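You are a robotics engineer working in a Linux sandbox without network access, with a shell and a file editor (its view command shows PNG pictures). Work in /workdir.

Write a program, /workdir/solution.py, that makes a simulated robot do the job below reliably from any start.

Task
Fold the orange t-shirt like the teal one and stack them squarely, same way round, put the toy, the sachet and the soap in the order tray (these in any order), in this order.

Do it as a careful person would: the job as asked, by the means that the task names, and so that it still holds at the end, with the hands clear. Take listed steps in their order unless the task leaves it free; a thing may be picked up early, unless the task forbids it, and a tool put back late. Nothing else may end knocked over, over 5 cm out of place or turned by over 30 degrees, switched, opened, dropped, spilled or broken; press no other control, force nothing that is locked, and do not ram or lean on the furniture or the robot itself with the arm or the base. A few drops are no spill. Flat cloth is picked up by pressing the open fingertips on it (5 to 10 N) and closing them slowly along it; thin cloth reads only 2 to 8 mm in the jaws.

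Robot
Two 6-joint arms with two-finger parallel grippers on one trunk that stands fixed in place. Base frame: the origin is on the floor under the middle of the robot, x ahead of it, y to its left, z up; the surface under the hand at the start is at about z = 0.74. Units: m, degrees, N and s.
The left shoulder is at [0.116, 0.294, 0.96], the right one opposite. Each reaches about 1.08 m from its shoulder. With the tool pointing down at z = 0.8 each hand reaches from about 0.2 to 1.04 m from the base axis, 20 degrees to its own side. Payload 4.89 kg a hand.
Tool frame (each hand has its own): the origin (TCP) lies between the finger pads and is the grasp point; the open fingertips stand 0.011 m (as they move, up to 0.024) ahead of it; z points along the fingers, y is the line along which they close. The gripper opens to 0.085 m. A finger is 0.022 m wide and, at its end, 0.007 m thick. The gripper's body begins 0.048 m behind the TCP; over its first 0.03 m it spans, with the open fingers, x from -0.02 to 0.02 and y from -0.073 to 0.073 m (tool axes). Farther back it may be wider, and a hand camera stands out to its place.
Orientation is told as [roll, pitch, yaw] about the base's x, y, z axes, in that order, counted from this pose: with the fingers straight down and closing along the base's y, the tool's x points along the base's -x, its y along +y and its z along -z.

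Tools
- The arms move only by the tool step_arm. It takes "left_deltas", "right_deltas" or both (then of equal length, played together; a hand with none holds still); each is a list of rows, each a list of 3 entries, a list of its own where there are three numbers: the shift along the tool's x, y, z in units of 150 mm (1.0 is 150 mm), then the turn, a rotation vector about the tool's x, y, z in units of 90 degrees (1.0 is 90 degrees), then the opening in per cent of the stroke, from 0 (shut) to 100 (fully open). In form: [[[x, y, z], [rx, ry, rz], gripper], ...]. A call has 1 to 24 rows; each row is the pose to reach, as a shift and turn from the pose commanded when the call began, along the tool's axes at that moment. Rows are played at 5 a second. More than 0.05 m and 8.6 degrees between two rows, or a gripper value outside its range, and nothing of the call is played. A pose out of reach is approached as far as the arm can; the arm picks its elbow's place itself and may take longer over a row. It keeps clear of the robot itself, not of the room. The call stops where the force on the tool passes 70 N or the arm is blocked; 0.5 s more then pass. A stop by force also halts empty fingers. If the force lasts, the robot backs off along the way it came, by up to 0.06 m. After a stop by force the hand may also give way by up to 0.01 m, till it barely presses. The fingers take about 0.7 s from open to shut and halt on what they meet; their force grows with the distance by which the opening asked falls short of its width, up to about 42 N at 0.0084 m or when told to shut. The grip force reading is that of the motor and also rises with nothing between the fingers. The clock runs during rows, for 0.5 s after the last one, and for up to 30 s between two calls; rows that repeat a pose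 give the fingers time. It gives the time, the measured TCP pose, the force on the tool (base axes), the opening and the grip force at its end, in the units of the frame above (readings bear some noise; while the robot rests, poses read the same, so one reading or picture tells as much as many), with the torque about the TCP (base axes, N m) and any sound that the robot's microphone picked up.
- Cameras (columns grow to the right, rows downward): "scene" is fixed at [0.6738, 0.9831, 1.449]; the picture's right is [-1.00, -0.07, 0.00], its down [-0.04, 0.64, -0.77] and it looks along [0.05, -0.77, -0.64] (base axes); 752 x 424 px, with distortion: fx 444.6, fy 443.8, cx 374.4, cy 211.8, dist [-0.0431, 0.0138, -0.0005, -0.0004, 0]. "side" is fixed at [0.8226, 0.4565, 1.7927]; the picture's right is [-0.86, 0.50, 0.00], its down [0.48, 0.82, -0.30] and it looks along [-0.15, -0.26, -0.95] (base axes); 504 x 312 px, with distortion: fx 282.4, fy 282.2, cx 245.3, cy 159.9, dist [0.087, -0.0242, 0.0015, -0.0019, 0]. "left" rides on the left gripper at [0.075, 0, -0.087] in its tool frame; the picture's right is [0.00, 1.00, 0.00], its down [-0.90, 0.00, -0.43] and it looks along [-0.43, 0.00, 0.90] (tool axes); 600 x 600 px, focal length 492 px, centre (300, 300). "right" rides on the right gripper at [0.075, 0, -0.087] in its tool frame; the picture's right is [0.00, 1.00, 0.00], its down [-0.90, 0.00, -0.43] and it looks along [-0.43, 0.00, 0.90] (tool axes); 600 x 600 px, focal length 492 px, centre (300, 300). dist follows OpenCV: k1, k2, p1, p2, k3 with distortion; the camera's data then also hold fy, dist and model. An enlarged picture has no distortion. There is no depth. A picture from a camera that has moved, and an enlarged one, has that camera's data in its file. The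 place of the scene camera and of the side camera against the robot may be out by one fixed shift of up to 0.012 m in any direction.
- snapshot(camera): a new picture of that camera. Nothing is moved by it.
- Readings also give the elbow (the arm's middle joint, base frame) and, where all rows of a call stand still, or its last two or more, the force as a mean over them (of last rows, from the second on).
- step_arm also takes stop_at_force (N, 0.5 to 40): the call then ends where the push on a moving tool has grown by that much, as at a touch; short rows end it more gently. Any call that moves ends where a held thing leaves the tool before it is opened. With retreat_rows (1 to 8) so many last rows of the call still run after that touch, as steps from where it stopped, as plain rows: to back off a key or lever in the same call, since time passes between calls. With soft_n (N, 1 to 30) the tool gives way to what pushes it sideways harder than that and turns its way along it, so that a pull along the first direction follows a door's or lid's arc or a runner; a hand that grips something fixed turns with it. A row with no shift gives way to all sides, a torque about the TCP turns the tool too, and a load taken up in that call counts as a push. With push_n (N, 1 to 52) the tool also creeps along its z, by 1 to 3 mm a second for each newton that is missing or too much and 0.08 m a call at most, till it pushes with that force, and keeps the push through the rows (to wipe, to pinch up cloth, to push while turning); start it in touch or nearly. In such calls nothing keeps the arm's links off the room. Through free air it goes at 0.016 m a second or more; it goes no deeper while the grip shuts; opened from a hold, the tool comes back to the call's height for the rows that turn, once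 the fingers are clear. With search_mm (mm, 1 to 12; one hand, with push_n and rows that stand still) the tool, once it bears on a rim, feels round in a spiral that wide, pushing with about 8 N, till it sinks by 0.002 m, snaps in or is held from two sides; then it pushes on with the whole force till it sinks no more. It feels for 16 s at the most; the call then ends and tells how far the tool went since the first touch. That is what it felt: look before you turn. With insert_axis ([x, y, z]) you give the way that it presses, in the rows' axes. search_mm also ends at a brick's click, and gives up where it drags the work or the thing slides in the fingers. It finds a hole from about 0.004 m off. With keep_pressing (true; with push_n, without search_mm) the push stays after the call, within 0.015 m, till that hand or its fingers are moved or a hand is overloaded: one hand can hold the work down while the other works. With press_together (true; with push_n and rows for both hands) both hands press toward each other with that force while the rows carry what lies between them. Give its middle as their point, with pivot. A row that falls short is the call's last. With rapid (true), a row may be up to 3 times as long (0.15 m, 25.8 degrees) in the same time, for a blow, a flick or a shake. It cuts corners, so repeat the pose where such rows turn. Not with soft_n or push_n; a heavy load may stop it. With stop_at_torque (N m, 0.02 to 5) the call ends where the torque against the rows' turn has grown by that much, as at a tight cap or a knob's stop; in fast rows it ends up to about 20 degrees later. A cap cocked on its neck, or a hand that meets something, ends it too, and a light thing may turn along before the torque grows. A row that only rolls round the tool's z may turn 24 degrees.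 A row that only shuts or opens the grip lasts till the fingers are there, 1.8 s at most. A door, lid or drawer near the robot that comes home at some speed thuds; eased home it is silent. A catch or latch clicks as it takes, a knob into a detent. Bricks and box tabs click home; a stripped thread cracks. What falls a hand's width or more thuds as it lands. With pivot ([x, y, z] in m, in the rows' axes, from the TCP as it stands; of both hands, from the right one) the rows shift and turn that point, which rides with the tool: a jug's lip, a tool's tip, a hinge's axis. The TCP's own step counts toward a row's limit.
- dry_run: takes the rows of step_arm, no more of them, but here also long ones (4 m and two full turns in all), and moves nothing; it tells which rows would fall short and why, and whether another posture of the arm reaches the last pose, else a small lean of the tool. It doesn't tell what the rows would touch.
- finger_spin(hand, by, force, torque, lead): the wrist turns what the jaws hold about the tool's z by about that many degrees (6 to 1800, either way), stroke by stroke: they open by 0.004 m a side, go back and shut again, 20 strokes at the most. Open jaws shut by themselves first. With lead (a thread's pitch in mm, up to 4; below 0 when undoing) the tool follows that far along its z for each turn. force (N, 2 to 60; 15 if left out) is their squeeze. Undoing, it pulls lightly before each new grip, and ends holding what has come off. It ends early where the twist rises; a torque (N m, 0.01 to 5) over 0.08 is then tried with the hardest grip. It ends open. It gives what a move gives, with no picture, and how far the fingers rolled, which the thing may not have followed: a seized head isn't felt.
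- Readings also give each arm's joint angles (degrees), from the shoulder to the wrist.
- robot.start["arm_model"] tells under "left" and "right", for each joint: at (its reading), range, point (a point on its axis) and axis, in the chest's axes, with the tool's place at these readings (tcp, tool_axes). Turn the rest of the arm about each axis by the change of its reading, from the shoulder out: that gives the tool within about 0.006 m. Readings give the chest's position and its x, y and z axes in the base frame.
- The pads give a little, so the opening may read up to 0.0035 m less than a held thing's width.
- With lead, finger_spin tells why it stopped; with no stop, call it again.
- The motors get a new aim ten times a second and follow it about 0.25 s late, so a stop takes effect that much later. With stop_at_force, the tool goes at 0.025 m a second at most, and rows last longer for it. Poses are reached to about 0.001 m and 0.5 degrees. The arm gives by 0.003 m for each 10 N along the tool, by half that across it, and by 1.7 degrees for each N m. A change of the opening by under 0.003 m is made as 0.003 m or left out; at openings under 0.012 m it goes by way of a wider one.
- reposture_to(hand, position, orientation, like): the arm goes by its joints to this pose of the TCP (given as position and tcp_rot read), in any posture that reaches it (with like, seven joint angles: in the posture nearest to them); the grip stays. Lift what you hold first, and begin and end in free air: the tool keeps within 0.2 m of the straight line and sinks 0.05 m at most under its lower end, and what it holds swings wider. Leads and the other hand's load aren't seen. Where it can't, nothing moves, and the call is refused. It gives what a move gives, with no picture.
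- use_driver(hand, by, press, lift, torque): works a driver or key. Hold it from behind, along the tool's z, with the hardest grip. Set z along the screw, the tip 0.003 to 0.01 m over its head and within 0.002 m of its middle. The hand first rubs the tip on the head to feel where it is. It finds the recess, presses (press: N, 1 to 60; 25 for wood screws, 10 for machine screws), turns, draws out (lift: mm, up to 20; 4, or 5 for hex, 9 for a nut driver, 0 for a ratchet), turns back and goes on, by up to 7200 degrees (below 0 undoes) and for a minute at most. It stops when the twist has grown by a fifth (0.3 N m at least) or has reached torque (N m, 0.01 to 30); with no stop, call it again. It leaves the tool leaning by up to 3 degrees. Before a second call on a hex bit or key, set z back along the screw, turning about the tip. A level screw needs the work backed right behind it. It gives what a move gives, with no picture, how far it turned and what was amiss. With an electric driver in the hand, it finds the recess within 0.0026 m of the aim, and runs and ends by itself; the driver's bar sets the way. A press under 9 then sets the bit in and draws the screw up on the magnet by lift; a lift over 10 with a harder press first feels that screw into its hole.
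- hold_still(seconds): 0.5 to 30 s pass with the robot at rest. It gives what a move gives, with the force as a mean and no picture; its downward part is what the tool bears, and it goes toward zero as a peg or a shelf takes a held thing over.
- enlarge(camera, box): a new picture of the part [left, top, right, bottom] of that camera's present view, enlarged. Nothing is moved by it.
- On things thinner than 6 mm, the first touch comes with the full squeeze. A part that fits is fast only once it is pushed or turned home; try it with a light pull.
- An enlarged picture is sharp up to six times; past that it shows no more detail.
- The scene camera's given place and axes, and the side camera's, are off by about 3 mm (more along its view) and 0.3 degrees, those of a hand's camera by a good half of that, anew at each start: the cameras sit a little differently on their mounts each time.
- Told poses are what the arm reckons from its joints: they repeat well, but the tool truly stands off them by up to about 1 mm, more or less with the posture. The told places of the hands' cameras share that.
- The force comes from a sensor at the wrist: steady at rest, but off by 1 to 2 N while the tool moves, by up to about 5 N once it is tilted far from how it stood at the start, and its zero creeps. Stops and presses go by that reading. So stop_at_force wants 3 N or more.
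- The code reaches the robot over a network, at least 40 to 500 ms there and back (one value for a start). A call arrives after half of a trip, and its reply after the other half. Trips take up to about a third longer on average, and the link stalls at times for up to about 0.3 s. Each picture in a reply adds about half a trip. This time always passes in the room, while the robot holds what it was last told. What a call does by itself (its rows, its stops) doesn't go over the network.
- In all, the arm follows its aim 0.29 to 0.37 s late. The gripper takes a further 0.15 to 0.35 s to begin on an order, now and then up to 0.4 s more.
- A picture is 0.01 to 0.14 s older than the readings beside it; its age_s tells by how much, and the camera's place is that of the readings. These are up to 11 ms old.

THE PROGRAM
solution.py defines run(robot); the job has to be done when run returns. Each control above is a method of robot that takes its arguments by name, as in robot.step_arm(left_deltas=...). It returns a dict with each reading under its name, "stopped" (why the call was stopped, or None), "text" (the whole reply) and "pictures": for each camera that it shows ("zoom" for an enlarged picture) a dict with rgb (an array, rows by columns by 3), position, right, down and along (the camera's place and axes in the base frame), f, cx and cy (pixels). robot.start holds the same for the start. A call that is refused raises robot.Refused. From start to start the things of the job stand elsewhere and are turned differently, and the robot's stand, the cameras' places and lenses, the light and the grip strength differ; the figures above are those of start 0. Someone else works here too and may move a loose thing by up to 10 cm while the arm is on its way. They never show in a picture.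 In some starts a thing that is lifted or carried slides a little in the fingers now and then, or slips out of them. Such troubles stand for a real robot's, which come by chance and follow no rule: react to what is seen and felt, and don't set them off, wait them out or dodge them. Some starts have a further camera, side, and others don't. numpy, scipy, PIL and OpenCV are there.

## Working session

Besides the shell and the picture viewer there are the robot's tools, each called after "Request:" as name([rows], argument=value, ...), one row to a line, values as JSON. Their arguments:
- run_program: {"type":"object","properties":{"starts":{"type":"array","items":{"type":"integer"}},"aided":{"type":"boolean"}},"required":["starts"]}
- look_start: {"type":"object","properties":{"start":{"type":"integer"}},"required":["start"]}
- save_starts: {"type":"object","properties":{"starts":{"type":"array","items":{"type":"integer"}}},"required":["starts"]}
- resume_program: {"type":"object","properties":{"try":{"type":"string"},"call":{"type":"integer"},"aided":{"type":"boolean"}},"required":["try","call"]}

Start 0 reads:
t: 0.0
left_position: [0.4854, 0.4611, 1.0233]
left_tcp_rot: [0.0, 0.0, 0.0]
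left_contact_force: [0.0, 0.0, 0.0]
left_wrist_torque: [0.0, 0.0, 0.0]
left_width: 0.0853
left_grasp_force: 0.1
left_joint angles: [-23.7, -9.4, 0.0, 116.3, 106.9, 90.0, -23.7]
left_elbow: [-0.001, 0.3861, 1.3792]
right_position: [0.5598, -0.0066, 1.0851]
right_tcp_rot: [0.0, 0.0, 0.1]
right_contact_force: [0.0, 0.0, 0.0]
right_wrist_torque: [0.0, 0.0, 0.0]
right_width: 0.0853
right_grasp_force: 0.0
right_joint angles: [27.7, 19.8, 0.0, 75.0, 94.7, 90.0, 27.6]
right_elbow: [0.184, -0.347, 1.36]
chest position: [0.0, -0.0002, 0.96]
chest axes: [[1.0, 0.0004, 0.0], [-0.0004, 1.0, 0.0], [0.0, 0.0, 1.0]]
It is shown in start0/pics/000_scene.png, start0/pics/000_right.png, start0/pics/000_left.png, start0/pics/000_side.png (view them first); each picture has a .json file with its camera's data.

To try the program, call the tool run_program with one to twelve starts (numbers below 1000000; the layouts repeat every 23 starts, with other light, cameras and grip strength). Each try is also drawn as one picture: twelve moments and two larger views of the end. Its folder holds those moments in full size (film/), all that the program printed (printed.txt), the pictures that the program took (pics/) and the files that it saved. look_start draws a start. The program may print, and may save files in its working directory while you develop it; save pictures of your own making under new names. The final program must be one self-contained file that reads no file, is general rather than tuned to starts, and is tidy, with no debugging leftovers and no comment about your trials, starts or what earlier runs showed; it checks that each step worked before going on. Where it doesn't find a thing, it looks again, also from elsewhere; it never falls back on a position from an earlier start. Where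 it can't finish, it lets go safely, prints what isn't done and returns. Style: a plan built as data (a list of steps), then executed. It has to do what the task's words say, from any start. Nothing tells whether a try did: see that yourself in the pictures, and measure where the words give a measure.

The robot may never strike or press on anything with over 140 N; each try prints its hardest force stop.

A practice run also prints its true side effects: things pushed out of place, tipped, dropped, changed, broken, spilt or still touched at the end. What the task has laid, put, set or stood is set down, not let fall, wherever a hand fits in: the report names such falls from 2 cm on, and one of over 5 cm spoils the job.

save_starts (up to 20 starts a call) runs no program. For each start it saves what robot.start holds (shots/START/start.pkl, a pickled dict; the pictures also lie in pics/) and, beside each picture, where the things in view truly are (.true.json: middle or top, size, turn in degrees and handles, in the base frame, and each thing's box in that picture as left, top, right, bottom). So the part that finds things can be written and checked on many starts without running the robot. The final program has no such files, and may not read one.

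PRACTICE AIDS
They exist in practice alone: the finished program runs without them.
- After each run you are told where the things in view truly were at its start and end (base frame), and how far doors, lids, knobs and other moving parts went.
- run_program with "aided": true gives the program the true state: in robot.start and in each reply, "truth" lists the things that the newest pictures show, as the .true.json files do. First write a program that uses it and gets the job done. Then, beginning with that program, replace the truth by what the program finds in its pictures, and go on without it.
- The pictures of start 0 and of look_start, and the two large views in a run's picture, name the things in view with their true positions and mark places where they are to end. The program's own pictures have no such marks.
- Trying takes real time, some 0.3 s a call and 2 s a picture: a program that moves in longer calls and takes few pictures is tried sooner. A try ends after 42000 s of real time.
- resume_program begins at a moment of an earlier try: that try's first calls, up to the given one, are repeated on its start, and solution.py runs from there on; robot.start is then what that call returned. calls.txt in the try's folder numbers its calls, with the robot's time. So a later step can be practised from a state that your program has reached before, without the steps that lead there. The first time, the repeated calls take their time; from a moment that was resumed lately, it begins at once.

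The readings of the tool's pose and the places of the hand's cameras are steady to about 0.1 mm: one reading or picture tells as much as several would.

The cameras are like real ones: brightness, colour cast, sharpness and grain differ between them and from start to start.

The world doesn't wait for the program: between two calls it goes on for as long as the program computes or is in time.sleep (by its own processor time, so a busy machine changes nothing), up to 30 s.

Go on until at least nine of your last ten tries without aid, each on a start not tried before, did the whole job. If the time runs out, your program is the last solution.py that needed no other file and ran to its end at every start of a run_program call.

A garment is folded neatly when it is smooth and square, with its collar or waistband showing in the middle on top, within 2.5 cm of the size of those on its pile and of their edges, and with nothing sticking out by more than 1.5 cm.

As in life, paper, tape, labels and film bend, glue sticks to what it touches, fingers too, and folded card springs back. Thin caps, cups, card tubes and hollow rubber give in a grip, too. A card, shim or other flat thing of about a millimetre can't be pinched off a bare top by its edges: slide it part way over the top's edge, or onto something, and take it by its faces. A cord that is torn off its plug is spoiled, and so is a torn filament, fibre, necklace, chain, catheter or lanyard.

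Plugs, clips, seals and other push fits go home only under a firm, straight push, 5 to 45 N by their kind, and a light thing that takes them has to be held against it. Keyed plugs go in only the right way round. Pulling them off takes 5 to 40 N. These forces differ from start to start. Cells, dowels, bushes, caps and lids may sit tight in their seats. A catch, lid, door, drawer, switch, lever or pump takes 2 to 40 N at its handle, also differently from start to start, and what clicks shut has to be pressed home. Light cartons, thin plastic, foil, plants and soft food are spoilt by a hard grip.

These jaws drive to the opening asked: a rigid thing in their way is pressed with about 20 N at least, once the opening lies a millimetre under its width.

```bash
cd /workdir; ls -laR . | head -60; nproc; free -g; python3 -c "import numpy, scipy, cv2, PIL; print(numpy.__version__, scipy.__version__, cv2.__version__, PIL.__version__)"; python3 --version; pip list 2>/dev/null
```

```text
.:
total 16
drwxr-xr-x  4 agent agent 4096 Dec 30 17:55 .
drwxr-xr-x 22 root  root  4096 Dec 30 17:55 ..
drwxr-xr-x  2 agent agent 4096 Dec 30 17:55 pics
drwxr-xr-x  3 agent agent 4096 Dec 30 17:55 start0

./pics:
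total 8
drwxr-xr-x 2 agent agent 4096 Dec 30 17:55 .
drwxr-xr-x 4 agent agent 4096 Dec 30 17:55 ..

./start0:
total 12
drwxr-xr-x 3 agent agent 4096 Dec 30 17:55 .
drwxr-xr-x 4 agent agent 4096 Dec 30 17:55 ..
drwxr-xr-x 2 agent agent 4096 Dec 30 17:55 pics

./start0/pics:
total 1492
drwxr-xr-x 2 agent agent   4096 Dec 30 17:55 .
drwxr-xr-x 3 agent agent   4096 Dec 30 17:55 ..
-rw-r--r-- 1 agent agent    195 Jan  1  1970 000_left.json
-rw-r--r-- 1 agent agent 463223 Jan  1  1970 000_left.png
-rw-r--r-- 1 agent agent    194 Jan  1  1970 000_right.json
-rw-r--r-- 1 agent agent 405820 Jan  1  1970 000_right.png
-rw-r--r-- 1 agent agent    278 Jan  1  1970 000_scene.json
-rw-r--r-- 1 agent agent 390640 Jan  1  1970 000_scene.png
-rw-r--r-- 1 agent agent    274 Jan  1  1970 000_side.json
-rw-r--r-- 1 agent agent 233116 Jan  1  1970 000_side.png
2
               total        used        free      shared  buff/cache   available
Mem:               3           0           3           0           0           3
Swap:              0           0           0
2.3.5 1.16.1 4.12.0 12.3.0
Python 3.13.15
```

View /workdir/start0/pics/000_scene.png

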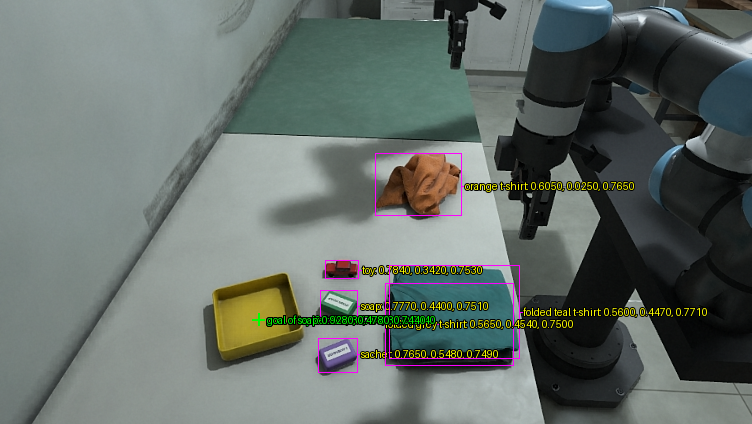

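View /workdir/start0/pics/000_right.png

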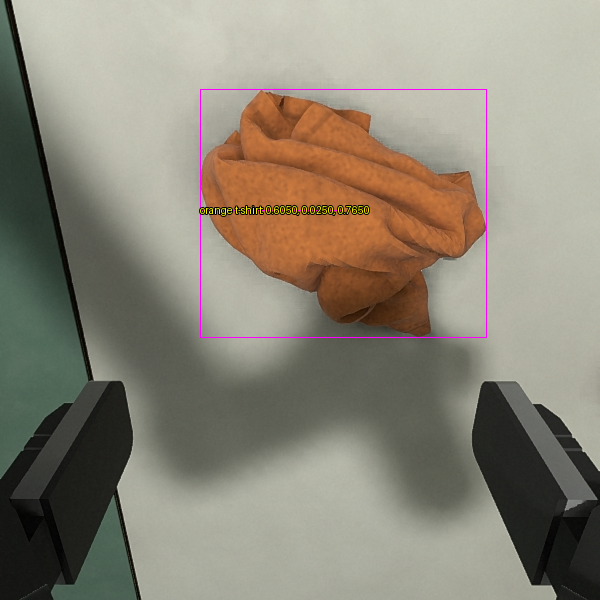

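View /workdir/start0/pics/000_left.png

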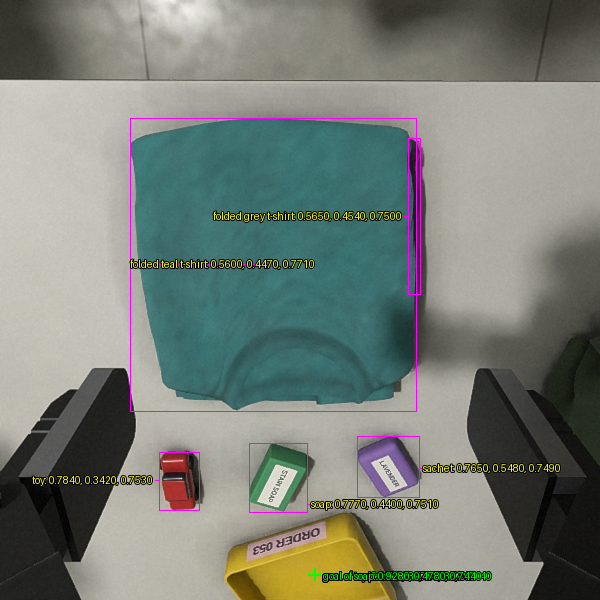

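View /workdir/start0/pics/000_side.png

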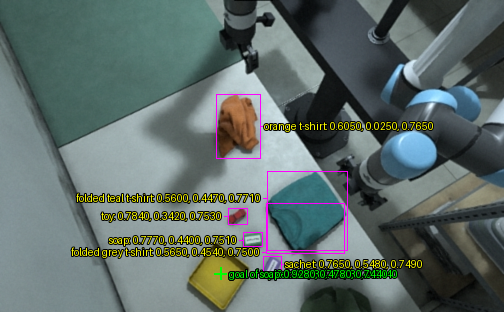

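Request:
save_starts(starts=[0,1,2,3,4,5,6,7,8,9,10,11])

```text
shots/0: start.pkl, pics/000_scene.true.json, pics/000_right.true.json, pics/000_left.true.json, pics/000_side.true.json
shots/1: start.pkl, pics/000_scene.true.json, pics/000_right.true.json, pics/000_left.true.json, pics/000_side.true.json
shots/2: start.pkl, pics/000_scene.true.json, pics/000_right.true.json, pics/000_left.true.json, pics/000_side.true.json
shots/3: start.pkl, pics/000_scene.true.json, pics/000_right.true.json, pics/000_left.true.json, pics/000_side.true.json
shots/4: start.pkl, pics/000_scene.true.json, pics/000_right.true.json, pics/000_left.true.json, pics/000_side.true.json
shots/5: start.pkl, pics/000_scene.true.json, pics/000_right.true.json, pics/000_left.true.json, pics/000_side.true.json
shots/6: start.pkl, pics/000_scene.true.json, pics/000_right.true.json, pics/000_left.true.json, pics/000_side.true.json
shots/7: start.pkl, pics/000_scene.true.json, pics/000_right.true.json, pics/000_left.true.json, pics/000_side.true.json
shots/8: start.pkl, pics/000_scene.true.json, pics/000_right.true.json, pics/000_left.true.json, pics/000_side.true.json
shots/9: start.pkl, pics/000_scene.true.json, pics/000_right.true.json, pics/000_left.true.json, pics/000_side.true.json
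shots/10: start.pkl, pics/000_scene.true.json, pics/000_right.true.json, pics/000_left.true.json, pics/000_side.true.json
shots/11: start.pkl, pics/000_scene.true.json, pics/000_right.true.json, pics/000_left.true.json, pics/000_side.true.json
```

```bash
cd /workdir; cat start0/pics/*.json
```

```text
{"position": [0.4103, 0.4603, 1.1105], "right": [-0.0008, 1.0, -0.0009], "down": [0.9023, 0.0011, 0.431], "along": [0.431, -0.0005, -0.9023], "f": 492.0, "cx": 300.0, "cy": 300.0, "age_s": 0.022}{"position": [0.484, -0.008, 1.1729], "right": [-0.002, 1.0, -0.002], "down": [0.9027, 0.0027, 0.4302], "along": [0.4303, -0.0009, -0.9027], "f": 492.0, "cx": 300.0, "cy": 300.0, "age_s": 0.053}{"position": [0.6738, 0.9831, 1.449], "right": [-0.9975, -0.0702, 0.0], "down": [-0.0448, 0.6363, -0.7702], "along": [0.0541, -0.7683, -0.6379], "f": 444.6, "cx": 374.4, "cy": 211.8, "fy": 443.8, "dist": [-0.0431, 0.0138, -0.0005, -0.0004, 0], "model": "radial", "age_s": 0.079}{"position": [0.8226, 0.4565, 1.7927], "right": [-0.8643, 0.503, 0.0], "down": [0.4795, 0.824, -0.3018], "along": [-0.1518, -0.2609, -0.9534], "f": 282.4, "cx": 245.3, "cy": 159.9, "fy": 282.2, "dist": [0.087, -0.0242, 0.0015, -0.0019, 0], "model": "radial", "age_s": 0.112}
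```

```bash
cd /workdir; ls -la shots/0 shots/0/pics; cat shots/0/pics/*true.json; python3 -c "
import pickle
d=pickle.load(open('shots/0/start.pkl','rb'))
for k,v in d.items():
    if k=='pictures':
        for c,p in v.items(): print(c,{a:(b if a!='rgb' else b.shape) for a,b in p.items()})
    else: print(k,':',v)
"
```

```text
shots/0:
total 3524
drwxr-xr-x  3 agent agent    4096 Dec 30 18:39 .
drwxr-xr-x 14 agent agent    4096 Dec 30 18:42 ..
drwxr-xr-x  2 agent agent    4096 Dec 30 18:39 pics
-rw-r--r--  1 agent agent 3593515 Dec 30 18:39 start.pkl

shots/0/pics:
total 1556
drwxr-xr-x 2 agent agent   4096 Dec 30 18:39 .
drwxr-xr-x 3 agent agent   4096 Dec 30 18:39 ..
-rw-r--r-- 1 agent agent    195 Jan  1  1970 000_left.json
-rw-r--r-- 1 agent agent 486619 Jan  1  1970 000_left.png
-rw-r--r-- 1 agent agent   1312 Jan  1  1970 000_left.true.json
-rw-r--r-- 1 agent agent    194 Jan  1  1970 000_right.json
-rw-r--r-- 1 agent agent 432712 Jan  1  1970 000_right.png
-rw-r--r-- 1 agent agent   1195 Jan  1  1970 000_right.true.json
-rw-r--r-- 1 agent agent    278 Jan  1  1970 000_scene.json
-rw-r--r-- 1 agent agent 400298 Jan  1  1970 000_scene.png
-rw-r--r-- 1 agent agent   1341 Jan  1  1970 000_scene.true.json
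-rw-r--r-- 1 agent agent    274 Jan  1  1970 000_side.json
-rw-r--r-- 1 agent agent 227948 Jan  1  1970 000_side.png
-rw-r--r-- 1 agent agent   1340 Jan  1  1970 000_side.true.json
{"time_s": 0.0, "things": [{"name": "orange t-shirt", "centre": [0.605, 0.025, 0.765], "corners": [[0.502, -0.037, 0.752], [0.597, -0.086, 0.756], [0.728, 0.11, 0.744], [0.606, 0.152, 0.756]], "top_z": 0.824, "own_corners": [[0.521, 0.04, 0.742], [0.597, -0.007, 0.754], [0.602, 0.127, 0.741], [0.576, -0.044, 0.741]], "lies_open": 0.19, "neck": [0.686, 0.099, 0.743]}, {"name": "toy", "centre": [0.784, 0.342, 0.753], "size": [0.068, 0.031, 0.026], "yaw": 2.0, "tilt": 0, "foot_top_z": [0.74, 0.766], "box": [159, 452, 199, 510]}, {"name": "order tray", "top": [0.928, 0.478, 0.744], "size": [0.144, 0.144], "yaw": -66.0}, {"name": "sachet", "centre": [0.765, 0.548, 0.749], "size": [0.06, 0.042, 0.018], "yaw": 30.0, "tilt": 0, "foot_top_z": [0.74, 0.758], "box": [357, 436, 419, 497]}, {"name": "soap", "centre": [0.777, 0.44, 0.751], "size": [0.062, 0.038, 0.022], "yaw": -22.0, "tilt": 0, "foot_top_z": [0.74, 0.762], "box": [249, 443, 307, 512]}, {"name": "folded teal t-shirt", "centre": [0.56, 0.447, 0.771], "size": [0.215, 0.244, 0.021], "yaw": -87.0, "tilt": 0, "foot_top_z": [0.761, 0.781], "box": [130, 118, 416, 411]}, {"name": "folded grey t-shirt", "centre": [0.565, 0.454, 0.75], "size": [0.215, 0.244, 0.021], "yaw": -90.0, "tilt": 0, "foot_top_z": [0.74, 0.761], "box": [408, 138, 420, 294]}]}{"time_s": 0.0, "things": [{"name": "orange t-shirt", "centre": [0.605, 0.025, 0.765], "corners": [[0.502, -0.037, 0.752], [0.597, -0.086, 0.756], [0.728, 0.11, 0.744], [0.606, 0.152, 0.756]], "top_z": 0.824, "own_corners": [[0.521, 0.04, 0.742], [0.597, -0.007, 0.754], [0.602, 0.127, 0.741], [0.576, -0.044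, 0.741]], "lies_open": 0.19, "neck": [0.686, 0.099, 0.743], "box": [200, 89, 486, 337]}, {"name": "toy", "centre": [0.784, 0.342, 0.753], "size": [0.068, 0.031, 0.026], "yaw": 2.0, "tilt": 0, "foot_top_z": [0.74, 0.766]}, {"name": "order tray", "top": [0.928, 0.478, 0.744], "size": [0.144, 0.144], "yaw": -66.0}, {"name": "sachet", "centre": [0.765, 0.548, 0.749], "size": [0.06, 0.042, 0.018], "yaw": 30.0, "tilt": 0, "foot_top_z": [0.74, 0.758]}, {"name": "soap", "centre": [0.777, 0.44, 0.751], "size": [0.062, 0.038, 0.022], "yaw": -22.0, "tilt": 0, "foot_top_z": [0.74, 0.762]}, {"name": "folded teal t-shirt", "centre": [0.56, 0.447, 0.771], "size": [0.215, 0.244, 0.021], "yaw": -87.0, "tilt": 0, "foot_top_z": [0.761, 0.781]}, {"name": "folded grey t-shirt", "centre": [0.565, 0.454, 0.75], "size": [0.215, 0.244, 0.021], "yaw": -90.0, "tilt": 0, "foot_top_z": [0.74, 0.761]}]}{"time_s": 0.0, "things": [{"name": "orange t-shirt", "centre": [0.605, 0.025, 0.765], "corners": [[0.502, -0.037, 0.752], [0.597, -0.086, 0.756], [0.728, 0.11, 0.744], [0.606, 0.152, 0.756]], "top_z": 0.824, "own_corners": [[0.521, 0.04, 0.742], [0.597, -0.007, 0.754], [0.602, 0.127, 0.741], [0.576, -0.044, 0.741]], "lies_open": 0.19, "neck": [0.686, 0.099, 0.743], "box": [375, 153, 461, 215]}, {"name": "toy", "centre": [0.784, 0.342, 0.753], "size": [0.068, 0.031, 0.026], "yaw": 2.0, "tilt": 0, "foot_top_z": [0.74, 0.766], "box": [325, 260, 358, 278]}, {"name": "order tray", "top": [0.928, 0.478, 0.744], "size": [0.144, 0.144], "yaw": -66.0}, {"name": "sachet", "centre": [0.765, 0.548, 0.749], "size": [0.06, 0.042, 0.018], "yaw": 30.0, "tilt": 0, "foot_top_z": [0.74, 0.758], "box": [318, 338, 357, 372]}, {"name": "soap", "centre": [0.777, 0.44, 0.751], "size": [0.062, 0.038, 0.022], "yaw": -22.0, "tilt":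 0, "foot_top_z": [0.74, 0.762], "box": [320, 290, 357, 321]}, {"name": "folded teal t-shirt", "centre": [0.56, 0.447, 0.771], "size": [0.215, 0.244, 0.021], "yaw": -87.0, "tilt": 0, "foot_top_z": [0.761, 0.781], "box": [389, 265, 519, 358]}, {"name": "folded grey t-shirt", "centre": [0.565, 0.454, 0.75], "size": [0.215, 0.244, 0.021], "yaw": -90.0, "tilt": 0, "foot_top_z": [0.74, 0.761], "box": [385, 283, 513, 365]}]}{"time_s": 0.0, "things": [{"name": "orange t-shirt", "centre": [0.605, 0.025, 0.765], "corners": [[0.502, -0.037, 0.752], [0.597, -0.086, 0.756], [0.728, 0.11, 0.744], [0.606, 0.152, 0.756]], "top_z": 0.824, "own_corners": [[0.521, 0.04, 0.742], [0.597, -0.007, 0.754], [0.602, 0.127, 0.741], [0.576, -0.044, 0.741]], "lies_open": 0.19, "neck": [0.686, 0.099, 0.743], "box": [216, 94, 260, 158]}, {"name": "toy", "centre": [0.784, 0.342, 0.753], "size": [0.068, 0.031, 0.026], "yaw": 2.0, "tilt": 0, "foot_top_z": [0.74, 0.766], "box": [228, 208, 247, 224]}, {"name": "order tray", "top": [0.928, 0.478, 0.744], "size": [0.144, 0.144], "yaw": -66.0}, {"name": "sachet", "centre": [0.765, 0.548, 0.749], "size": [0.06, 0.042, 0.018], "yaw": 30.0, "tilt": 0, "foot_top_z": [0.74, 0.758], "box": [263, 256, 281, 278]}, {"name": "soap", "centre": [0.777, 0.44, 0.751], "size": [0.062, 0.038, 0.022], "yaw": -22.0, "tilt": 0, "foot_top_z": [0.74, 0.762], "box": [243, 232, 262, 246]}, {"name": "folded teal t-shirt", "centre": [0.56, 0.447, 0.771], "size": [0.215, 0.244, 0.021], "yaw": -87.0, "tilt": 0, "foot_top_z": [0.761, 0.781], "box": [267, 171, 347, 250]}, {"name": "folded grey t-shirt", "centre": [0.565, 0.454, 0.75], "size": [0.215, 0.244, 0.021], "yaw": -90.0, "tilt": 0, "foot_top_z": [0.74, 0.761], "box": [266, 203, 344, 253]}]}stopped : None
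text : t: 0.0
left_position: [0.4854, 0.4611, 1.0233]
left_tcp_rot: [0.0, 0.0, 0.0]
left_contact_force: [0.0, 0.0, 0.0]
left_wrist_torque: [0.0, 0.0, 0.0]
left_width: 0.0853
left_grasp_force: 0.1
left_joint angles: [-23.7, -9.4, 0.0, 116.3, 106.9, 90.0, -23.7]
left_elbow: [-0.001, 0.3861, 1.3792]
right_position: [0.5598, -0.0066, 1.0851]
right_tcp_rot: [0.0, 0.0, 0.1]
right_contact_force: [0.0, 0.0, 0.0]
right_wrist_torque: [0.0, 0.0, 0.0]
right_width: 0.0853
right_grasp_force: 0.0
right_joint angles: [27.7, 19.8, 0.0, 75.0, 94.7, 90.0, 27.6]
right_elbow: [0.184, -0.347, 1.36]
chest position: [0.0, -0.0002, 0.96]
chest axes: [[1.0, 0.0004, 0.0], [-0.0004, 1.0, 0.0], [0.0, 0.0, 1.0]]
t : 0.0
left_position : [0.4854, 0.4611, 1.0233]
left_tcp_rot : [0.0, 0.0, 0.0]
left_contact_force : [0.0, 0.0, 0.0]
left_wrist_torque : [0.0, 0.0, 0.0]
left_width : 0.0853
left_grasp_force : 0.1
left_joint angles : [-23.7, -9.4, 0.0, 116.3, 106.9, 90.0, -23.7]
left_elbow : [-0.001, 0.3861, 1.3792]
right_position : [0.5598, -0.0066, 1.0851]
right_tcp_rot : [0.0, 0.0, 0.1]
right_contact_force : [0.0, 0.0, 0.0]
right_wrist_torque : [0.0, 0.0, 0.0]
right_width : 0.0853
right_grasp_force : 0.0
right_joint angles : [27.7, 19.8, 0.0, 75.0, 94.7, 90.0, 27.6]
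right_elbow : [0.184, -0.347, 1.36]
chest position : [0.0, -0.0002, 0.96]
chest axes : [[1.0, 0.0004, 0.0], [-0.0004, 1.0, 0.0], [0.0, 0.0, 1.0]]
scene {'position': array([0.6738, 0.9831, 1.449 ]), 'right': array([-0.9975, -0.0702,  0.    ]), 'down': array([-0.0448,  0.6363, -0.7702]), 'along': array([ 0.0541, -0.7683, -0.6379]), 'f': 444.6, 'cx': 374.4, 'cy': 211.8, 'fy': 443.8, 'dist': array([-0.0431,  0.0138, -0.0005, -0.0004,  0.    ]), 'model': 'radial', 'age_s': 0.079, 'rgb': (424, 752, 3)}
right {'position': array([ 0.484 , -0.008 ,  1.1729]), 'right': array([-0.002,  1.   , -0.002]), 'down': array([0.9027, 0.0027, 0.4302]), 'along': array([ 4.303e-01, -9.000e-04, -9.027e-01]), 'f': 492.0, 'cx': 300.0, 'cy': 300.0, 'age_s': 0.053, 'rgb': (600, 600, 3)}
left {'position': array([0.4103, 0.4603, 1.1105]), 'right': array([-8.e-04,  1.e+00, -9.e-04]), 'down': array([0.9023, 0.0011, 0.431 ]), 'along': array([ 4.310e-01, -5.000e-04, -9.023e-01]), 'f': 492.0, 'cx': 300.0, 'cy': 300.0, 'age_s': 0.022, 'rgb': (600, 600, 3)}
side {'position': array([0.8226, 0.4565, 1.7927]), 'right': array([-0.8643,  0.503 ,  0.    ]), 'down': array([ 0.4795,  0.824 , -0.3018]), 'along': array([-0.1518, -0.2609, -0.9534]), 'f': 282.4, 'cx': 245.3, 'cy': 159.9, 'fy': 282.2, 'dist': array([ 0.087 , -0.0242,  0.0015, -0.0019,  0.    ]), 'model': 'radial', 'age_s': 0.112, 'rgb': (312, 504, 3)}
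arm_model : {'left': {'at': [-23.74, -9.37, 0.0, 116.29, 106.94, 90.0, -23.73], 'range': [[-170.0, 170.0], [-95.0, 112.0], [0.0, 0.0], [2.0, 164.0], [-66.0, 273.0], [-170.0, 170.0], [-175.0, 175.0]], 'point': [[0.06, 0.42, 0.0], [0.1156, 0.2937, 0.0], [0.1156, 0.2937, 0.0], [-0.0005, 0.3857, 0.4193], [0.3428, 0.5367, 0.3053], [0.3939, 0.4205, 0.3053], [0.4855, 0.4608, 0.2053]], 'axis': [[0.0, 0.0, -1.0], [-0.4027, 0.9153, 0.0], [0.0, 0.0, 0.0], [-0.4027, 0.9153, 0.0], [0.4027, -0.9153, 0.0], [0.9153, 0.4027, 0.0004], [-0.0004, -0.0001, 1.0]], 'slides': [False, False, False, False, False, False, False], 'tcp': [0.4855, 0.4608, 0.0633], 'tool_axes': [[-1.0, -0.0003, -0.0004], [-0.0003, 1.0, 0.0001], [0.0004, 0.0001, -1.0]]}, 'right': {'at': [27.66, 19.8, 0.0, 74.97, 94.71, 90.02, 27.57], 'range': [[-170.0, 170.0], [-95.0, 112.0], [0.0, 0.0], [2.0, 164.0], [-66.0, 273.0], [-170.0, 170.0], [-175.0, 175.0]], 'point': [[0.06, -0.42, 0.0], [-0.0041, -0.2978, 0.0], [-0.0041, -0.2978, 0.0], [0.1843, -0.347, 0.3999], [0.5303, -0.1656, 0.3672], [0.4713, -0.0531, 0.3672], [0.5598, -0.0068, 0.2671]], 'axis': [[0.0, 0.0, 1.0], [-0.4643, 0.8857, 0.0], [0.0, 0.0, 0.0], [-0.4643, 0.8857, 0.0], [0.4643, -0.8857, 0.0], [-0.8857, -0.4643, 0.0011], [-0.0008, -0.0009, -1.0]], 'slides': [False, False, False, False, False, False, False], 'tcp': [0.5597, -0.0069, 0.1251], 'tool_axes': [[-1.0, -0.0017, 0.0008], [-0.0017, 1.0, -0.0009], [-0.0008, -0.0009, -1.0]]}}
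```

```bash
cd /workdir; mkdir -p dev; cat > dev/mont.py <<'E'
import pickle,sys,numpy as np,cv2
ims=[]
for s in range(12):
    d=pickle.load(open(f'shots/{s}/start.pkl','rb'))
    im=cv2.resize(d['pictures']['scene']['rgb'],(640,360))
    cv2.putText(im,str(s),(5,25),0,1,(255,0,0),2)
    ims.append(im)
    print(s,d['left_position'],d['right_position'],d['left_tcp_rot'],d['right_tcp_rot'],d['pictures']['scene']['position'],list(d['pictures']))
M=np.vstack([np.hstack(ims[i:i+3]) for i in range(0,12,3)])
cv2.imwrite('dev/m.png',M[...,::-1])
E
python3 dev/mont.py
```

```text
0 [0.4854, 0.4611, 1.0233] [0.5598, -0.0066, 1.0851] [0.0, 0.0, 0.0] [0.0, 0.0, 0.1] [0.6738 0.9831 1.449 ] ['scene', 'right', 'left', 'side']
1 [0.4872, 0.3499, 1.053] [0.6566, -0.2112, 1.0503] [0.0, 0.0, 0.0] [0.0, 0.0, 0.0] [0.9836 0.8357 1.391 ] ['scene', 'right', 'left', 'side']
2 [0.5969, 0.451, 1.0582] [0.5606, 0.0047, 1.0714] [0.0, 0.0, 0.0] [0.0, -0.1, 0.1] [0.1409 0.8275 1.3686] ['scene', 'right', 'left', 'side']
3 [0.5222, 0.371, 1.0369] [0.6367, -0.1565, 1.0742] [0.0, -0.1, 0.0] [0.0, 0.0, 0.0] [ 1.0987 -0.9216  1.5181] ['scene', 'right', 'left', 'side']
4 [0.5313, 0.3606, 1.0577] [0.5515, -0.0997, 1.0605] [0.0, 0.0, 0.0] [0.0, 0.1, 0.0] [0.9075 0.6577 1.6055] ['scene', 'right', 'left', 'side']
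5 [0.4934, 0.3435, 1.0241] [0.5594, -0.033, 1.0973] [0.0, 0.0, 0.1] [0.1, 0.0, 0.0] [ 0.8654 -0.3496  1.6139] ['scene', 'right', 'left', 'side']
6 [0.4599, 0.4384, 0.9994] [0.5571, -0.0613, 1.0758] [0.0, 0.0, 0.0] [0.0, 0.0, 0.0] [0.7904 0.8631 1.5577] ['scene', 'right', 'left', 'side']
7 [0.4694, 0.4041, 1.0519] [0.5535, -0.0875, 1.096] [0.0, 0.0, 0.1] [0.1, -0.1, 0.0] [0.8274 0.6013 1.6288] ['scene', 'right', 'left', 'side']
8 [0.4499, 0.443, 1.0791] [0.56, 0.0095, 1.0163] [0.1, 0.0, 0.1] [0.0, -0.1, 0.1] [ 0.8422 -0.4487  1.5002] ['scene', 'right', 'left', 'side']
9 [0.6252, 0.3508, 1.0223] [0.5517, -0.0996, 1.1057] [0.0, 0.0, 0.0] [0.0, -0.1, 0.0] [ 0.7429 -0.5173  1.5339] ['scene', 'right', 'left', 'side']
10 [0.4723, 0.3692, 1.0078] [0.5536, -0.0866, 1.0247] [-0.1, 0.0, 0.1] [0.0, 0.0, 0.0] [ 0.9618 -0.3929  1.5573] ['scene', 'right', 'left', 'side']
11 [0.5375, 0.4634, 1.0755] [0.55, -0.1088, 1.0732] [0.0, 0.0, 0.0] [0.0, 0.0, 0.0] [0.9903 0.8882 1.3522] ['scene', 'right', 'left', 'side']
```

View /workdir/dev/m.png

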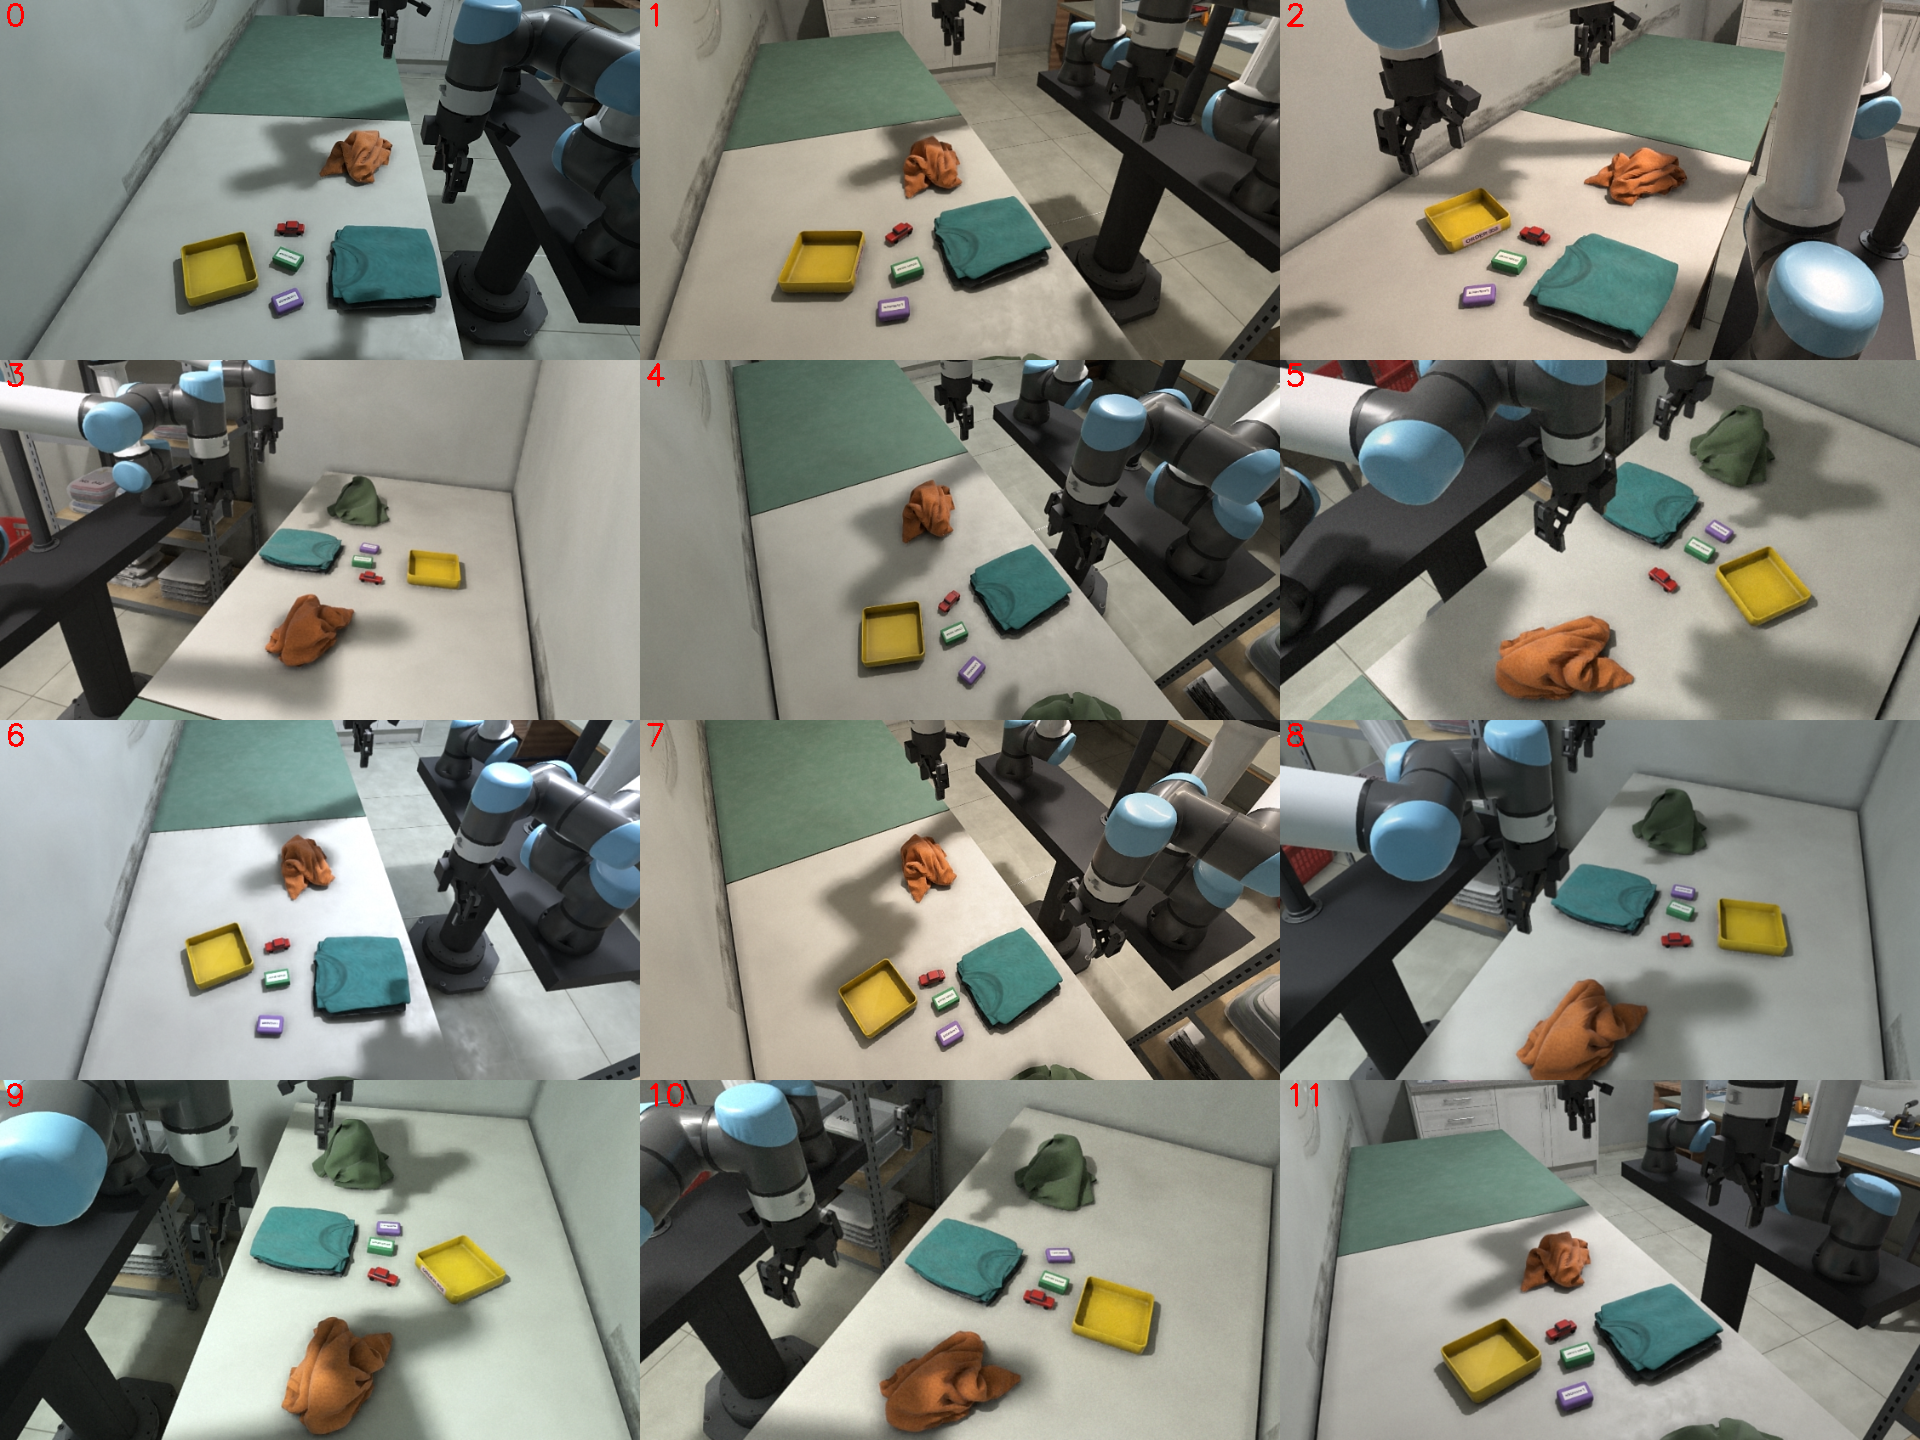

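```bash
cd /workdir; cat > dev/mont2.py <<'E'
import pickle,sys,numpy as np,cv2,json
for cam in ['right','left']:
    ims=[]
    for s in range(12):
        d=pickle.load(open(f'shots/{s}/start.pkl','rb'))
        im=cv2.resize(d['pictures'][cam]['rgb'],(480,480))
        cv2.putText(im,str(s),(5,25),0,1,(255,0,0),2)
        ims.append(im)
    M=np.vstack([np.hstack(ims[i:i+4]) for i in range(0,12,4)])
    cv2.imwrite(f'dev/m_{cam}.png',M[...,::-1])
for s in range(12):
    t=json.load(open(f'shots/{s}/pics/000_scene.true.json'))
    print(s)
    for th in t['things']:
        th.pop('box',None); th.pop('corners',None); th.pop('tilt',None)
        print('   ',' '.join(str(v) for v in th.values()))
E
python3 dev/mont2.py
```

```text
0
    orange t-shirt [0.605, 0.025, 0.765] 0.824 [[0.521, 0.04, 0.742], [0.597, -0.007, 0.754], [0.602, 0.127, 0.741], [0.576, -0.044, 0.741]] 0.19 [0.686, 0.099, 0.743]
    toy [0.784, 0.342, 0.753] [0.068, 0.031, 0.026] 2.0 [0.74, 0.766]
    order tray [0.928, 0.478, 0.744] [0.144, 0.144] -66.0
    sachet [0.765, 0.548, 0.749] [0.06, 0.042, 0.018] 30.0 [0.74, 0.758]
    soap [0.777, 0.44, 0.751] [0.062, 0.038, 0.022] -22.0 [0.74, 0.762]
    folded teal t-shirt [0.56, 0.447, 0.771] [0.215, 0.244, 0.021] -87.0 [0.761, 0.781]
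    folded grey t-shirt [0.565, 0.454, 0.75] [0.215, 0.244, 0.021] -90.0 [0.74, 0.761]
1
    orange t-shirt [0.77, -0.067, 0.765] 0.824 [[0.684, -0.07, 0.742], [0.769, -0.1, 0.754], [0.744, 0.032, 0.741], [0.757, -0.14, 0.741]] 0.19 [0.833, 0.023, 0.743]
    toy [0.916, 0.184, 0.753] [0.068, 0.031, 0.026] 28.0 [0.74, 0.766]
    order tray [1.086, 0.224, 0.744] [0.144, 0.144] -107.0
    sachet [0.966, 0.386, 0.749] [0.06, 0.042, 0.018] -8.0 [0.74, 0.758]
    soap [0.921, 0.301, 0.751] [0.062, 0.038, 0.022] 6.0 [0.74, 0.762]
    folded teal t-shirt [0.719, 0.271, 0.771] [0.215, 0.244, 0.021] -87.0 [0.761, 0.781]
    folded grey t-shirt [0.724, 0.278, 0.75] [0.215, 0.244, 0.021] -90.0 [0.74, 0.761]
2
    orange t-shirt [0.468, -0.082, 0.765] 0.824 [[0.386, -0.056, 0.742], [0.456, -0.113, 0.754], [0.478, 0.02, 0.741], [0.43, -0.147, 0.741]] 0.19 [0.558, -0.02, 0.743]
    toy [0.589, 0.243, 0.753] [0.068, 0.031, 0.026] 0.0 [0.74, 0.766]
    order tray [0.755, 0.271, 0.744] [0.144, 0.144] -114.0
    sachet [0.585, 0.435, 0.749] [0.06, 0.042, 0.018] 36.0 [0.74, 0.758]
    soap [0.588, 0.339, 0.751] [0.062, 0.038, 0.022] 7.0 [0.74, 0.762]
    folded teal t-shirt [0.38, 0.31, 0.771] [0.215, 0.244, 0.021] -90.0 [0.761, 0.781]
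    order tray [0.755, 0.271, 0.757] [0.15, 0.15, 0.035] -114.0 [0.74, 0.775]
    folded grey t-shirt [0.386, 0.316, 0.75] [0.215, 0.244, 0.021] -93.0 [0.74, 0.761]
    green shorts [0.469, 0.72, 0.774] 0.863 [[0.421, 0.731, 0.741], [0.427, 0.612, 0.741], [0.536, 0.6, 0.744], [0.561, 0.749, 0.743]] 0.18 [0.49, 0.644, 0.741]
3
    orange t-shirt [0.808, -0.077, 0.765] 0.824 [[0.724, -0.09, 0.742], [0.811, -0.109, 0.754], [0.771, 0.019, 0.741], [0.804, -0.151, 0.741]] 0.19 [0.86, 0.02, 0.743]
    toy [0.907, 0.207, 0.753] [0.068, 0.031, 0.026] -1.0 [0.74, 0.766]
    order tray [1.079, 0.301, 0.744] [0.144, 0.144] -84.0
    sachet [0.867, 0.378, 0.749] [0.06, 0.042, 0.018] -4.0 [0.74, 0.758]
    soap [0.864, 0.286, 0.751] [0.062, 0.038, 0.022] 5.0 [0.74, 0.762]
    folded teal t-shirt [0.662, 0.285, 0.771] [0.215, 0.244, 0.021] -88.0 [0.761, 0.781]
    folded grey t-shirt [0.667, 0.291, 0.75] [0.215, 0.244, 0.021] -90.0 [0.74, 0.761]
4
    orange t-shirt [0.64, -0.134, 0.765] 0.824 [[0.556, -0.118, 0.742], [0.632, -0.166, 0.754], [0.637, -0.032, 0.741], [0.611, -0.203, 0.741]] 0.19 [0.722, -0.061, 0.743]
    toy [0.722, 0.21, 0.753] [0.068, 0.031, 0.026] 26.0 [0.74, 0.766]
    order tray [0.89, 0.237, 0.744] [0.144, 0.144] -107.0
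    sachet [0.751, 0.405, 0.749] [0.06, 0.042, 0.018] 23.0 [0.74, 0.758]
    soap [0.749, 0.301, 0.751] [0.062, 0.038, 0.022] 0.0 [0.74, 0.762]
    folded teal t-shirt [0.526, 0.256, 0.771] [0.215, 0.244, 0.021] -85.0 [0.761, 0.781]
    folded grey t-shirt [0.531, 0.263, 0.75] [0.215, 0.244, 0.021] -88.0 [0.74, 0.761]
    green shorts [0.619, 0.67, 0.774] 0.863 [[0.571, 0.681, 0.741], [0.577, 0.562, 0.741], [0.686, 0.55, 0.744], [0.711, 0.699, 0.743]] 0.18 [0.64, 0.594, 0.741]
5
    orange t-shirt [0.556, -0.116, 0.765] 0.824 [[0.476, -0.085, 0.742], [0.542, -0.146, 0.754], [0.572, -0.016, 0.741], [0.515, -0.179, 0.741]] 0.19 [0.65, -0.059, 0.743]
    toy [0.607, 0.177, 0.753] [0.068, 0.031, 0.026] -7.0 [0.74, 0.766]
    order tray [0.786, 0.297, 0.744] [0.144, 0.144] -116.0
    sachet [0.633, 0.379, 0.749] [0.06, 0.042, 0.018] -4.0 [0.74, 0.758]
    soap [0.627, 0.299, 0.751] [0.062, 0.038, 0.022] 2.0 [0.74, 0.762]
    folded teal t-shirt [0.436, 0.333, 0.771] [0.215, 0.244, 0.021] -85.0 [0.761, 0.781]
    folded grey t-shirt [0.441, 0.34, 0.75] [0.215, 0.244, 0.021] -87.0 [0.74, 0.761]
    order tray [0.786, 0.297, 0.757] [0.15, 0.15, 0.035] -116.0 [0.74, 0.775]
    green shorts [0.519, 0.67, 0.774] 0.863 [[0.471, 0.681, 0.741], [0.476, 0.562, 0.741], [0.586, 0.55, 0.744], [0.611, 0.699, 0.743]] 0.18 [0.54, 0.594, 0.741]
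6
    orange t-shirt [0.739, 0.023, 0.765] 0.824 [[0.661, -0.013, 0.742], [0.751, -0.008, 0.754], [0.678, 0.105, 0.741], [0.755, -0.05, 0.741]] 0.19 [0.763, 0.13, 0.743]
    toy [0.839, 0.334, 0.753] [0.068, 0.031, 0.026] 9.0 [0.74, 0.766]
    order tray [0.994, 0.351, 0.744] [0.144, 0.144] -72.0
    sachet [0.867, 0.554, 0.749] [0.06, 0.042, 0.018] -9.0 [0.74, 0.758]
    soap [0.844, 0.436, 0.751] [0.062, 0.038, 0.022] 4.0 [0.74, 0.762]
    folded teal t-shirt [0.631, 0.452, 0.771] [0.215, 0.244, 0.021] -95.0 [0.761, 0.781]
    folded grey t-shirt [0.637, 0.458, 0.75] [0.215, 0.244, 0.021] -97.0 [0.74, 0.761]
7
    orange t-shirt [0.576, -0.153, 0.765] 0.824 [[0.492, -0.169, 0.742], [0.581, -0.185, 0.754], [0.537, -0.059, 0.741], [0.575, -0.227, 0.741]] 0.19 [0.626, -0.055, 0.743]
    toy [0.721, 0.229, 0.753] [0.068, 0.031, 0.026] -8.0 [0.74, 0.766]
    order tray [0.866, 0.219, 0.744] [0.144, 0.144] -79.0
    sachet [0.742, 0.383, 0.749] [0.06, 0.042, 0.018] 3.0 [0.74, 0.758]
    soap [0.714, 0.3, 0.751] [0.062, 0.038, 0.022] 2.0 [0.74, 0.762]
    folded teal t-shirt [0.536, 0.318, 0.771] [0.215, 0.244, 0.021] -86.0 [0.761, 0.781]
    folded grey t-shirt [0.541, 0.324, 0.75] [0.215, 0.244, 0.021] -88.0 [0.74, 0.761]
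    green shorts [0.619, 0.67, 0.774] 0.863 [[0.571, 0.681, 0.741], [0.576, 0.562, 0.741], [0.686, 0.55, 0.744], [0.711, 0.699, 0.743]] 0.18 [0.64, 0.594, 0.741]
8
    orange t-shirt [0.643, -0.033, 0.765] 0.824 [[0.557, -0.035, 0.742], [0.641, -0.066, 0.754], [0.62, 0.066, 0.741], [0.628, -0.107, 0.741]] 0.19 [0.708, 0.054, 0.743]
    toy [0.752, 0.283, 0.753] [0.068, 0.031, 0.026] 23.0 [0.74, 0.766]
    order tray [0.907, 0.387, 0.744] [0.144, 0.144] -79.0
    sachet [0.726, 0.463, 0.749] [0.06, 0.042, 0.018] 3.0 [0.74, 0.758]
    soap [0.737, 0.387, 0.751] [0.062, 0.038, 0.022] -8.0 [0.74, 0.762]
    folded teal t-shirt [0.544, 0.359, 0.771] [0.215, 0.244, 0.021] -89.0 [0.761, 0.781]
    folded grey t-shirt [0.55, 0.365, 0.75] [0.215, 0.244, 0.021] -92.0 [0.74, 0.761]
9
    orange t-shirt [0.707, -0.064, 0.765] 0.824 [[0.621, -0.066, 0.742], [0.705, -0.097, 0.754], [0.683, 0.036, 0.741], [0.692, -0.137, 0.741]] 0.19 [0.772, 0.025, 0.743]
    toy [0.78, 0.206, 0.753] [0.068, 0.031, 0.026] -17.0 [0.74, 0.766]
    order tray [0.954, 0.251, 0.744] [0.144, 0.144] -54.0
    sachet [0.786, 0.376, 0.749] [0.06, 0.042, 0.018] 3.0 [0.74, 0.758]
    soap [0.77, 0.304, 0.751] [0.062, 0.038, 0.022] -5.0 [0.74, 0.762]
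    folded teal t-shirt [0.582, 0.292, 0.771] [0.215, 0.244, 0.021] -91.0 [0.761, 0.781]
    folded grey t-shirt [0.588, 0.298, 0.75] [0.215, 0.244, 0.021] -94.0 [0.74, 0.761]
    green shorts [0.669, 0.67, 0.774] 0.863 [[0.621, 0.681, 0.741], [0.627, 0.562, 0.741], [0.736, 0.55, 0.744], [0.761, 0.699, 0.743]] 0.18 [0.69, 0.594, 0.741]
    order tray [0.954, 0.251, 0.757] [0.15, 0.15, 0.035] -54.0 [0.74, 0.775]
10
    orange t-shirt [0.738, -0.023, 0.765] 0.824 [[0.654, -0.003, 0.742], [0.728, -0.054, 0.754], [0.74, 0.079, 0.741], [0.706, -0.09, 0.741]] 0.19 [0.823, 0.047, 0.743]
    toy [0.827, 0.261, 0.753] [0.068, 0.031, 0.026] 3.0 [0.74, 0.766]
    order tray [0.985, 0.29, 0.744] [0.144, 0.144] -86.0
    sachet [0.822, 0.413, 0.749] [0.06, 0.042, 0.018] 29.0 [0.74, 0.758]
    soap [0.841, 0.322, 0.751] [0.062, 0.038, 0.022] 0.0 [0.74, 0.762]
    folded teal t-shirt [0.628, 0.289, 0.771] [0.215, 0.244, 0.021] -91.0 [0.761, 0.781]
    folded grey t-shirt [0.633, 0.295, 0.75] [0.215, 0.244, 0.021] -94.0 [0.74, 0.761]
11
    orange t-shirt [0.671, 0.003, 0.765] 0.824 [[0.589, 0.029, 0.742], [0.659, -0.028, 0.754], [0.681, 0.105, 0.741], [0.633, -0.062, 0.741]] 0.19 [0.761, 0.065, 0.743]
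    toy [0.77, 0.266, 0.753] [0.068, 0.031, 0.026] 9.0 [0.74, 0.766]
    order tray [0.929, 0.287, 0.744] [0.144, 0.144] -75.0
    sachet [0.814, 0.442, 0.749] [0.06, 0.042, 0.018] -3.0 [0.74, 0.758]
    soap [0.77, 0.352, 0.751] [0.062, 0.038, 0.022] -3.0 [0.74, 0.762]
    folded teal t-shirt [0.58, 0.357, 0.771] [0.215, 0.244, 0.021] -87.0 [0.761, 0.781]
    folded grey t-shirt [0.585, 0.364, 0.75] [0.215, 0.244, 0.021] -90.0 [0.74, 0.761]
    green shorts [0.669, 0.72, 0.774] 0.863 [[0.621, 0.731, 0.741], [0.627, 0.612, 0.741], [0.736, 0.6, 0.744], [0.761, 0.749, 0.743]] 0.18 [0.69, 0.644, 0.741]
```

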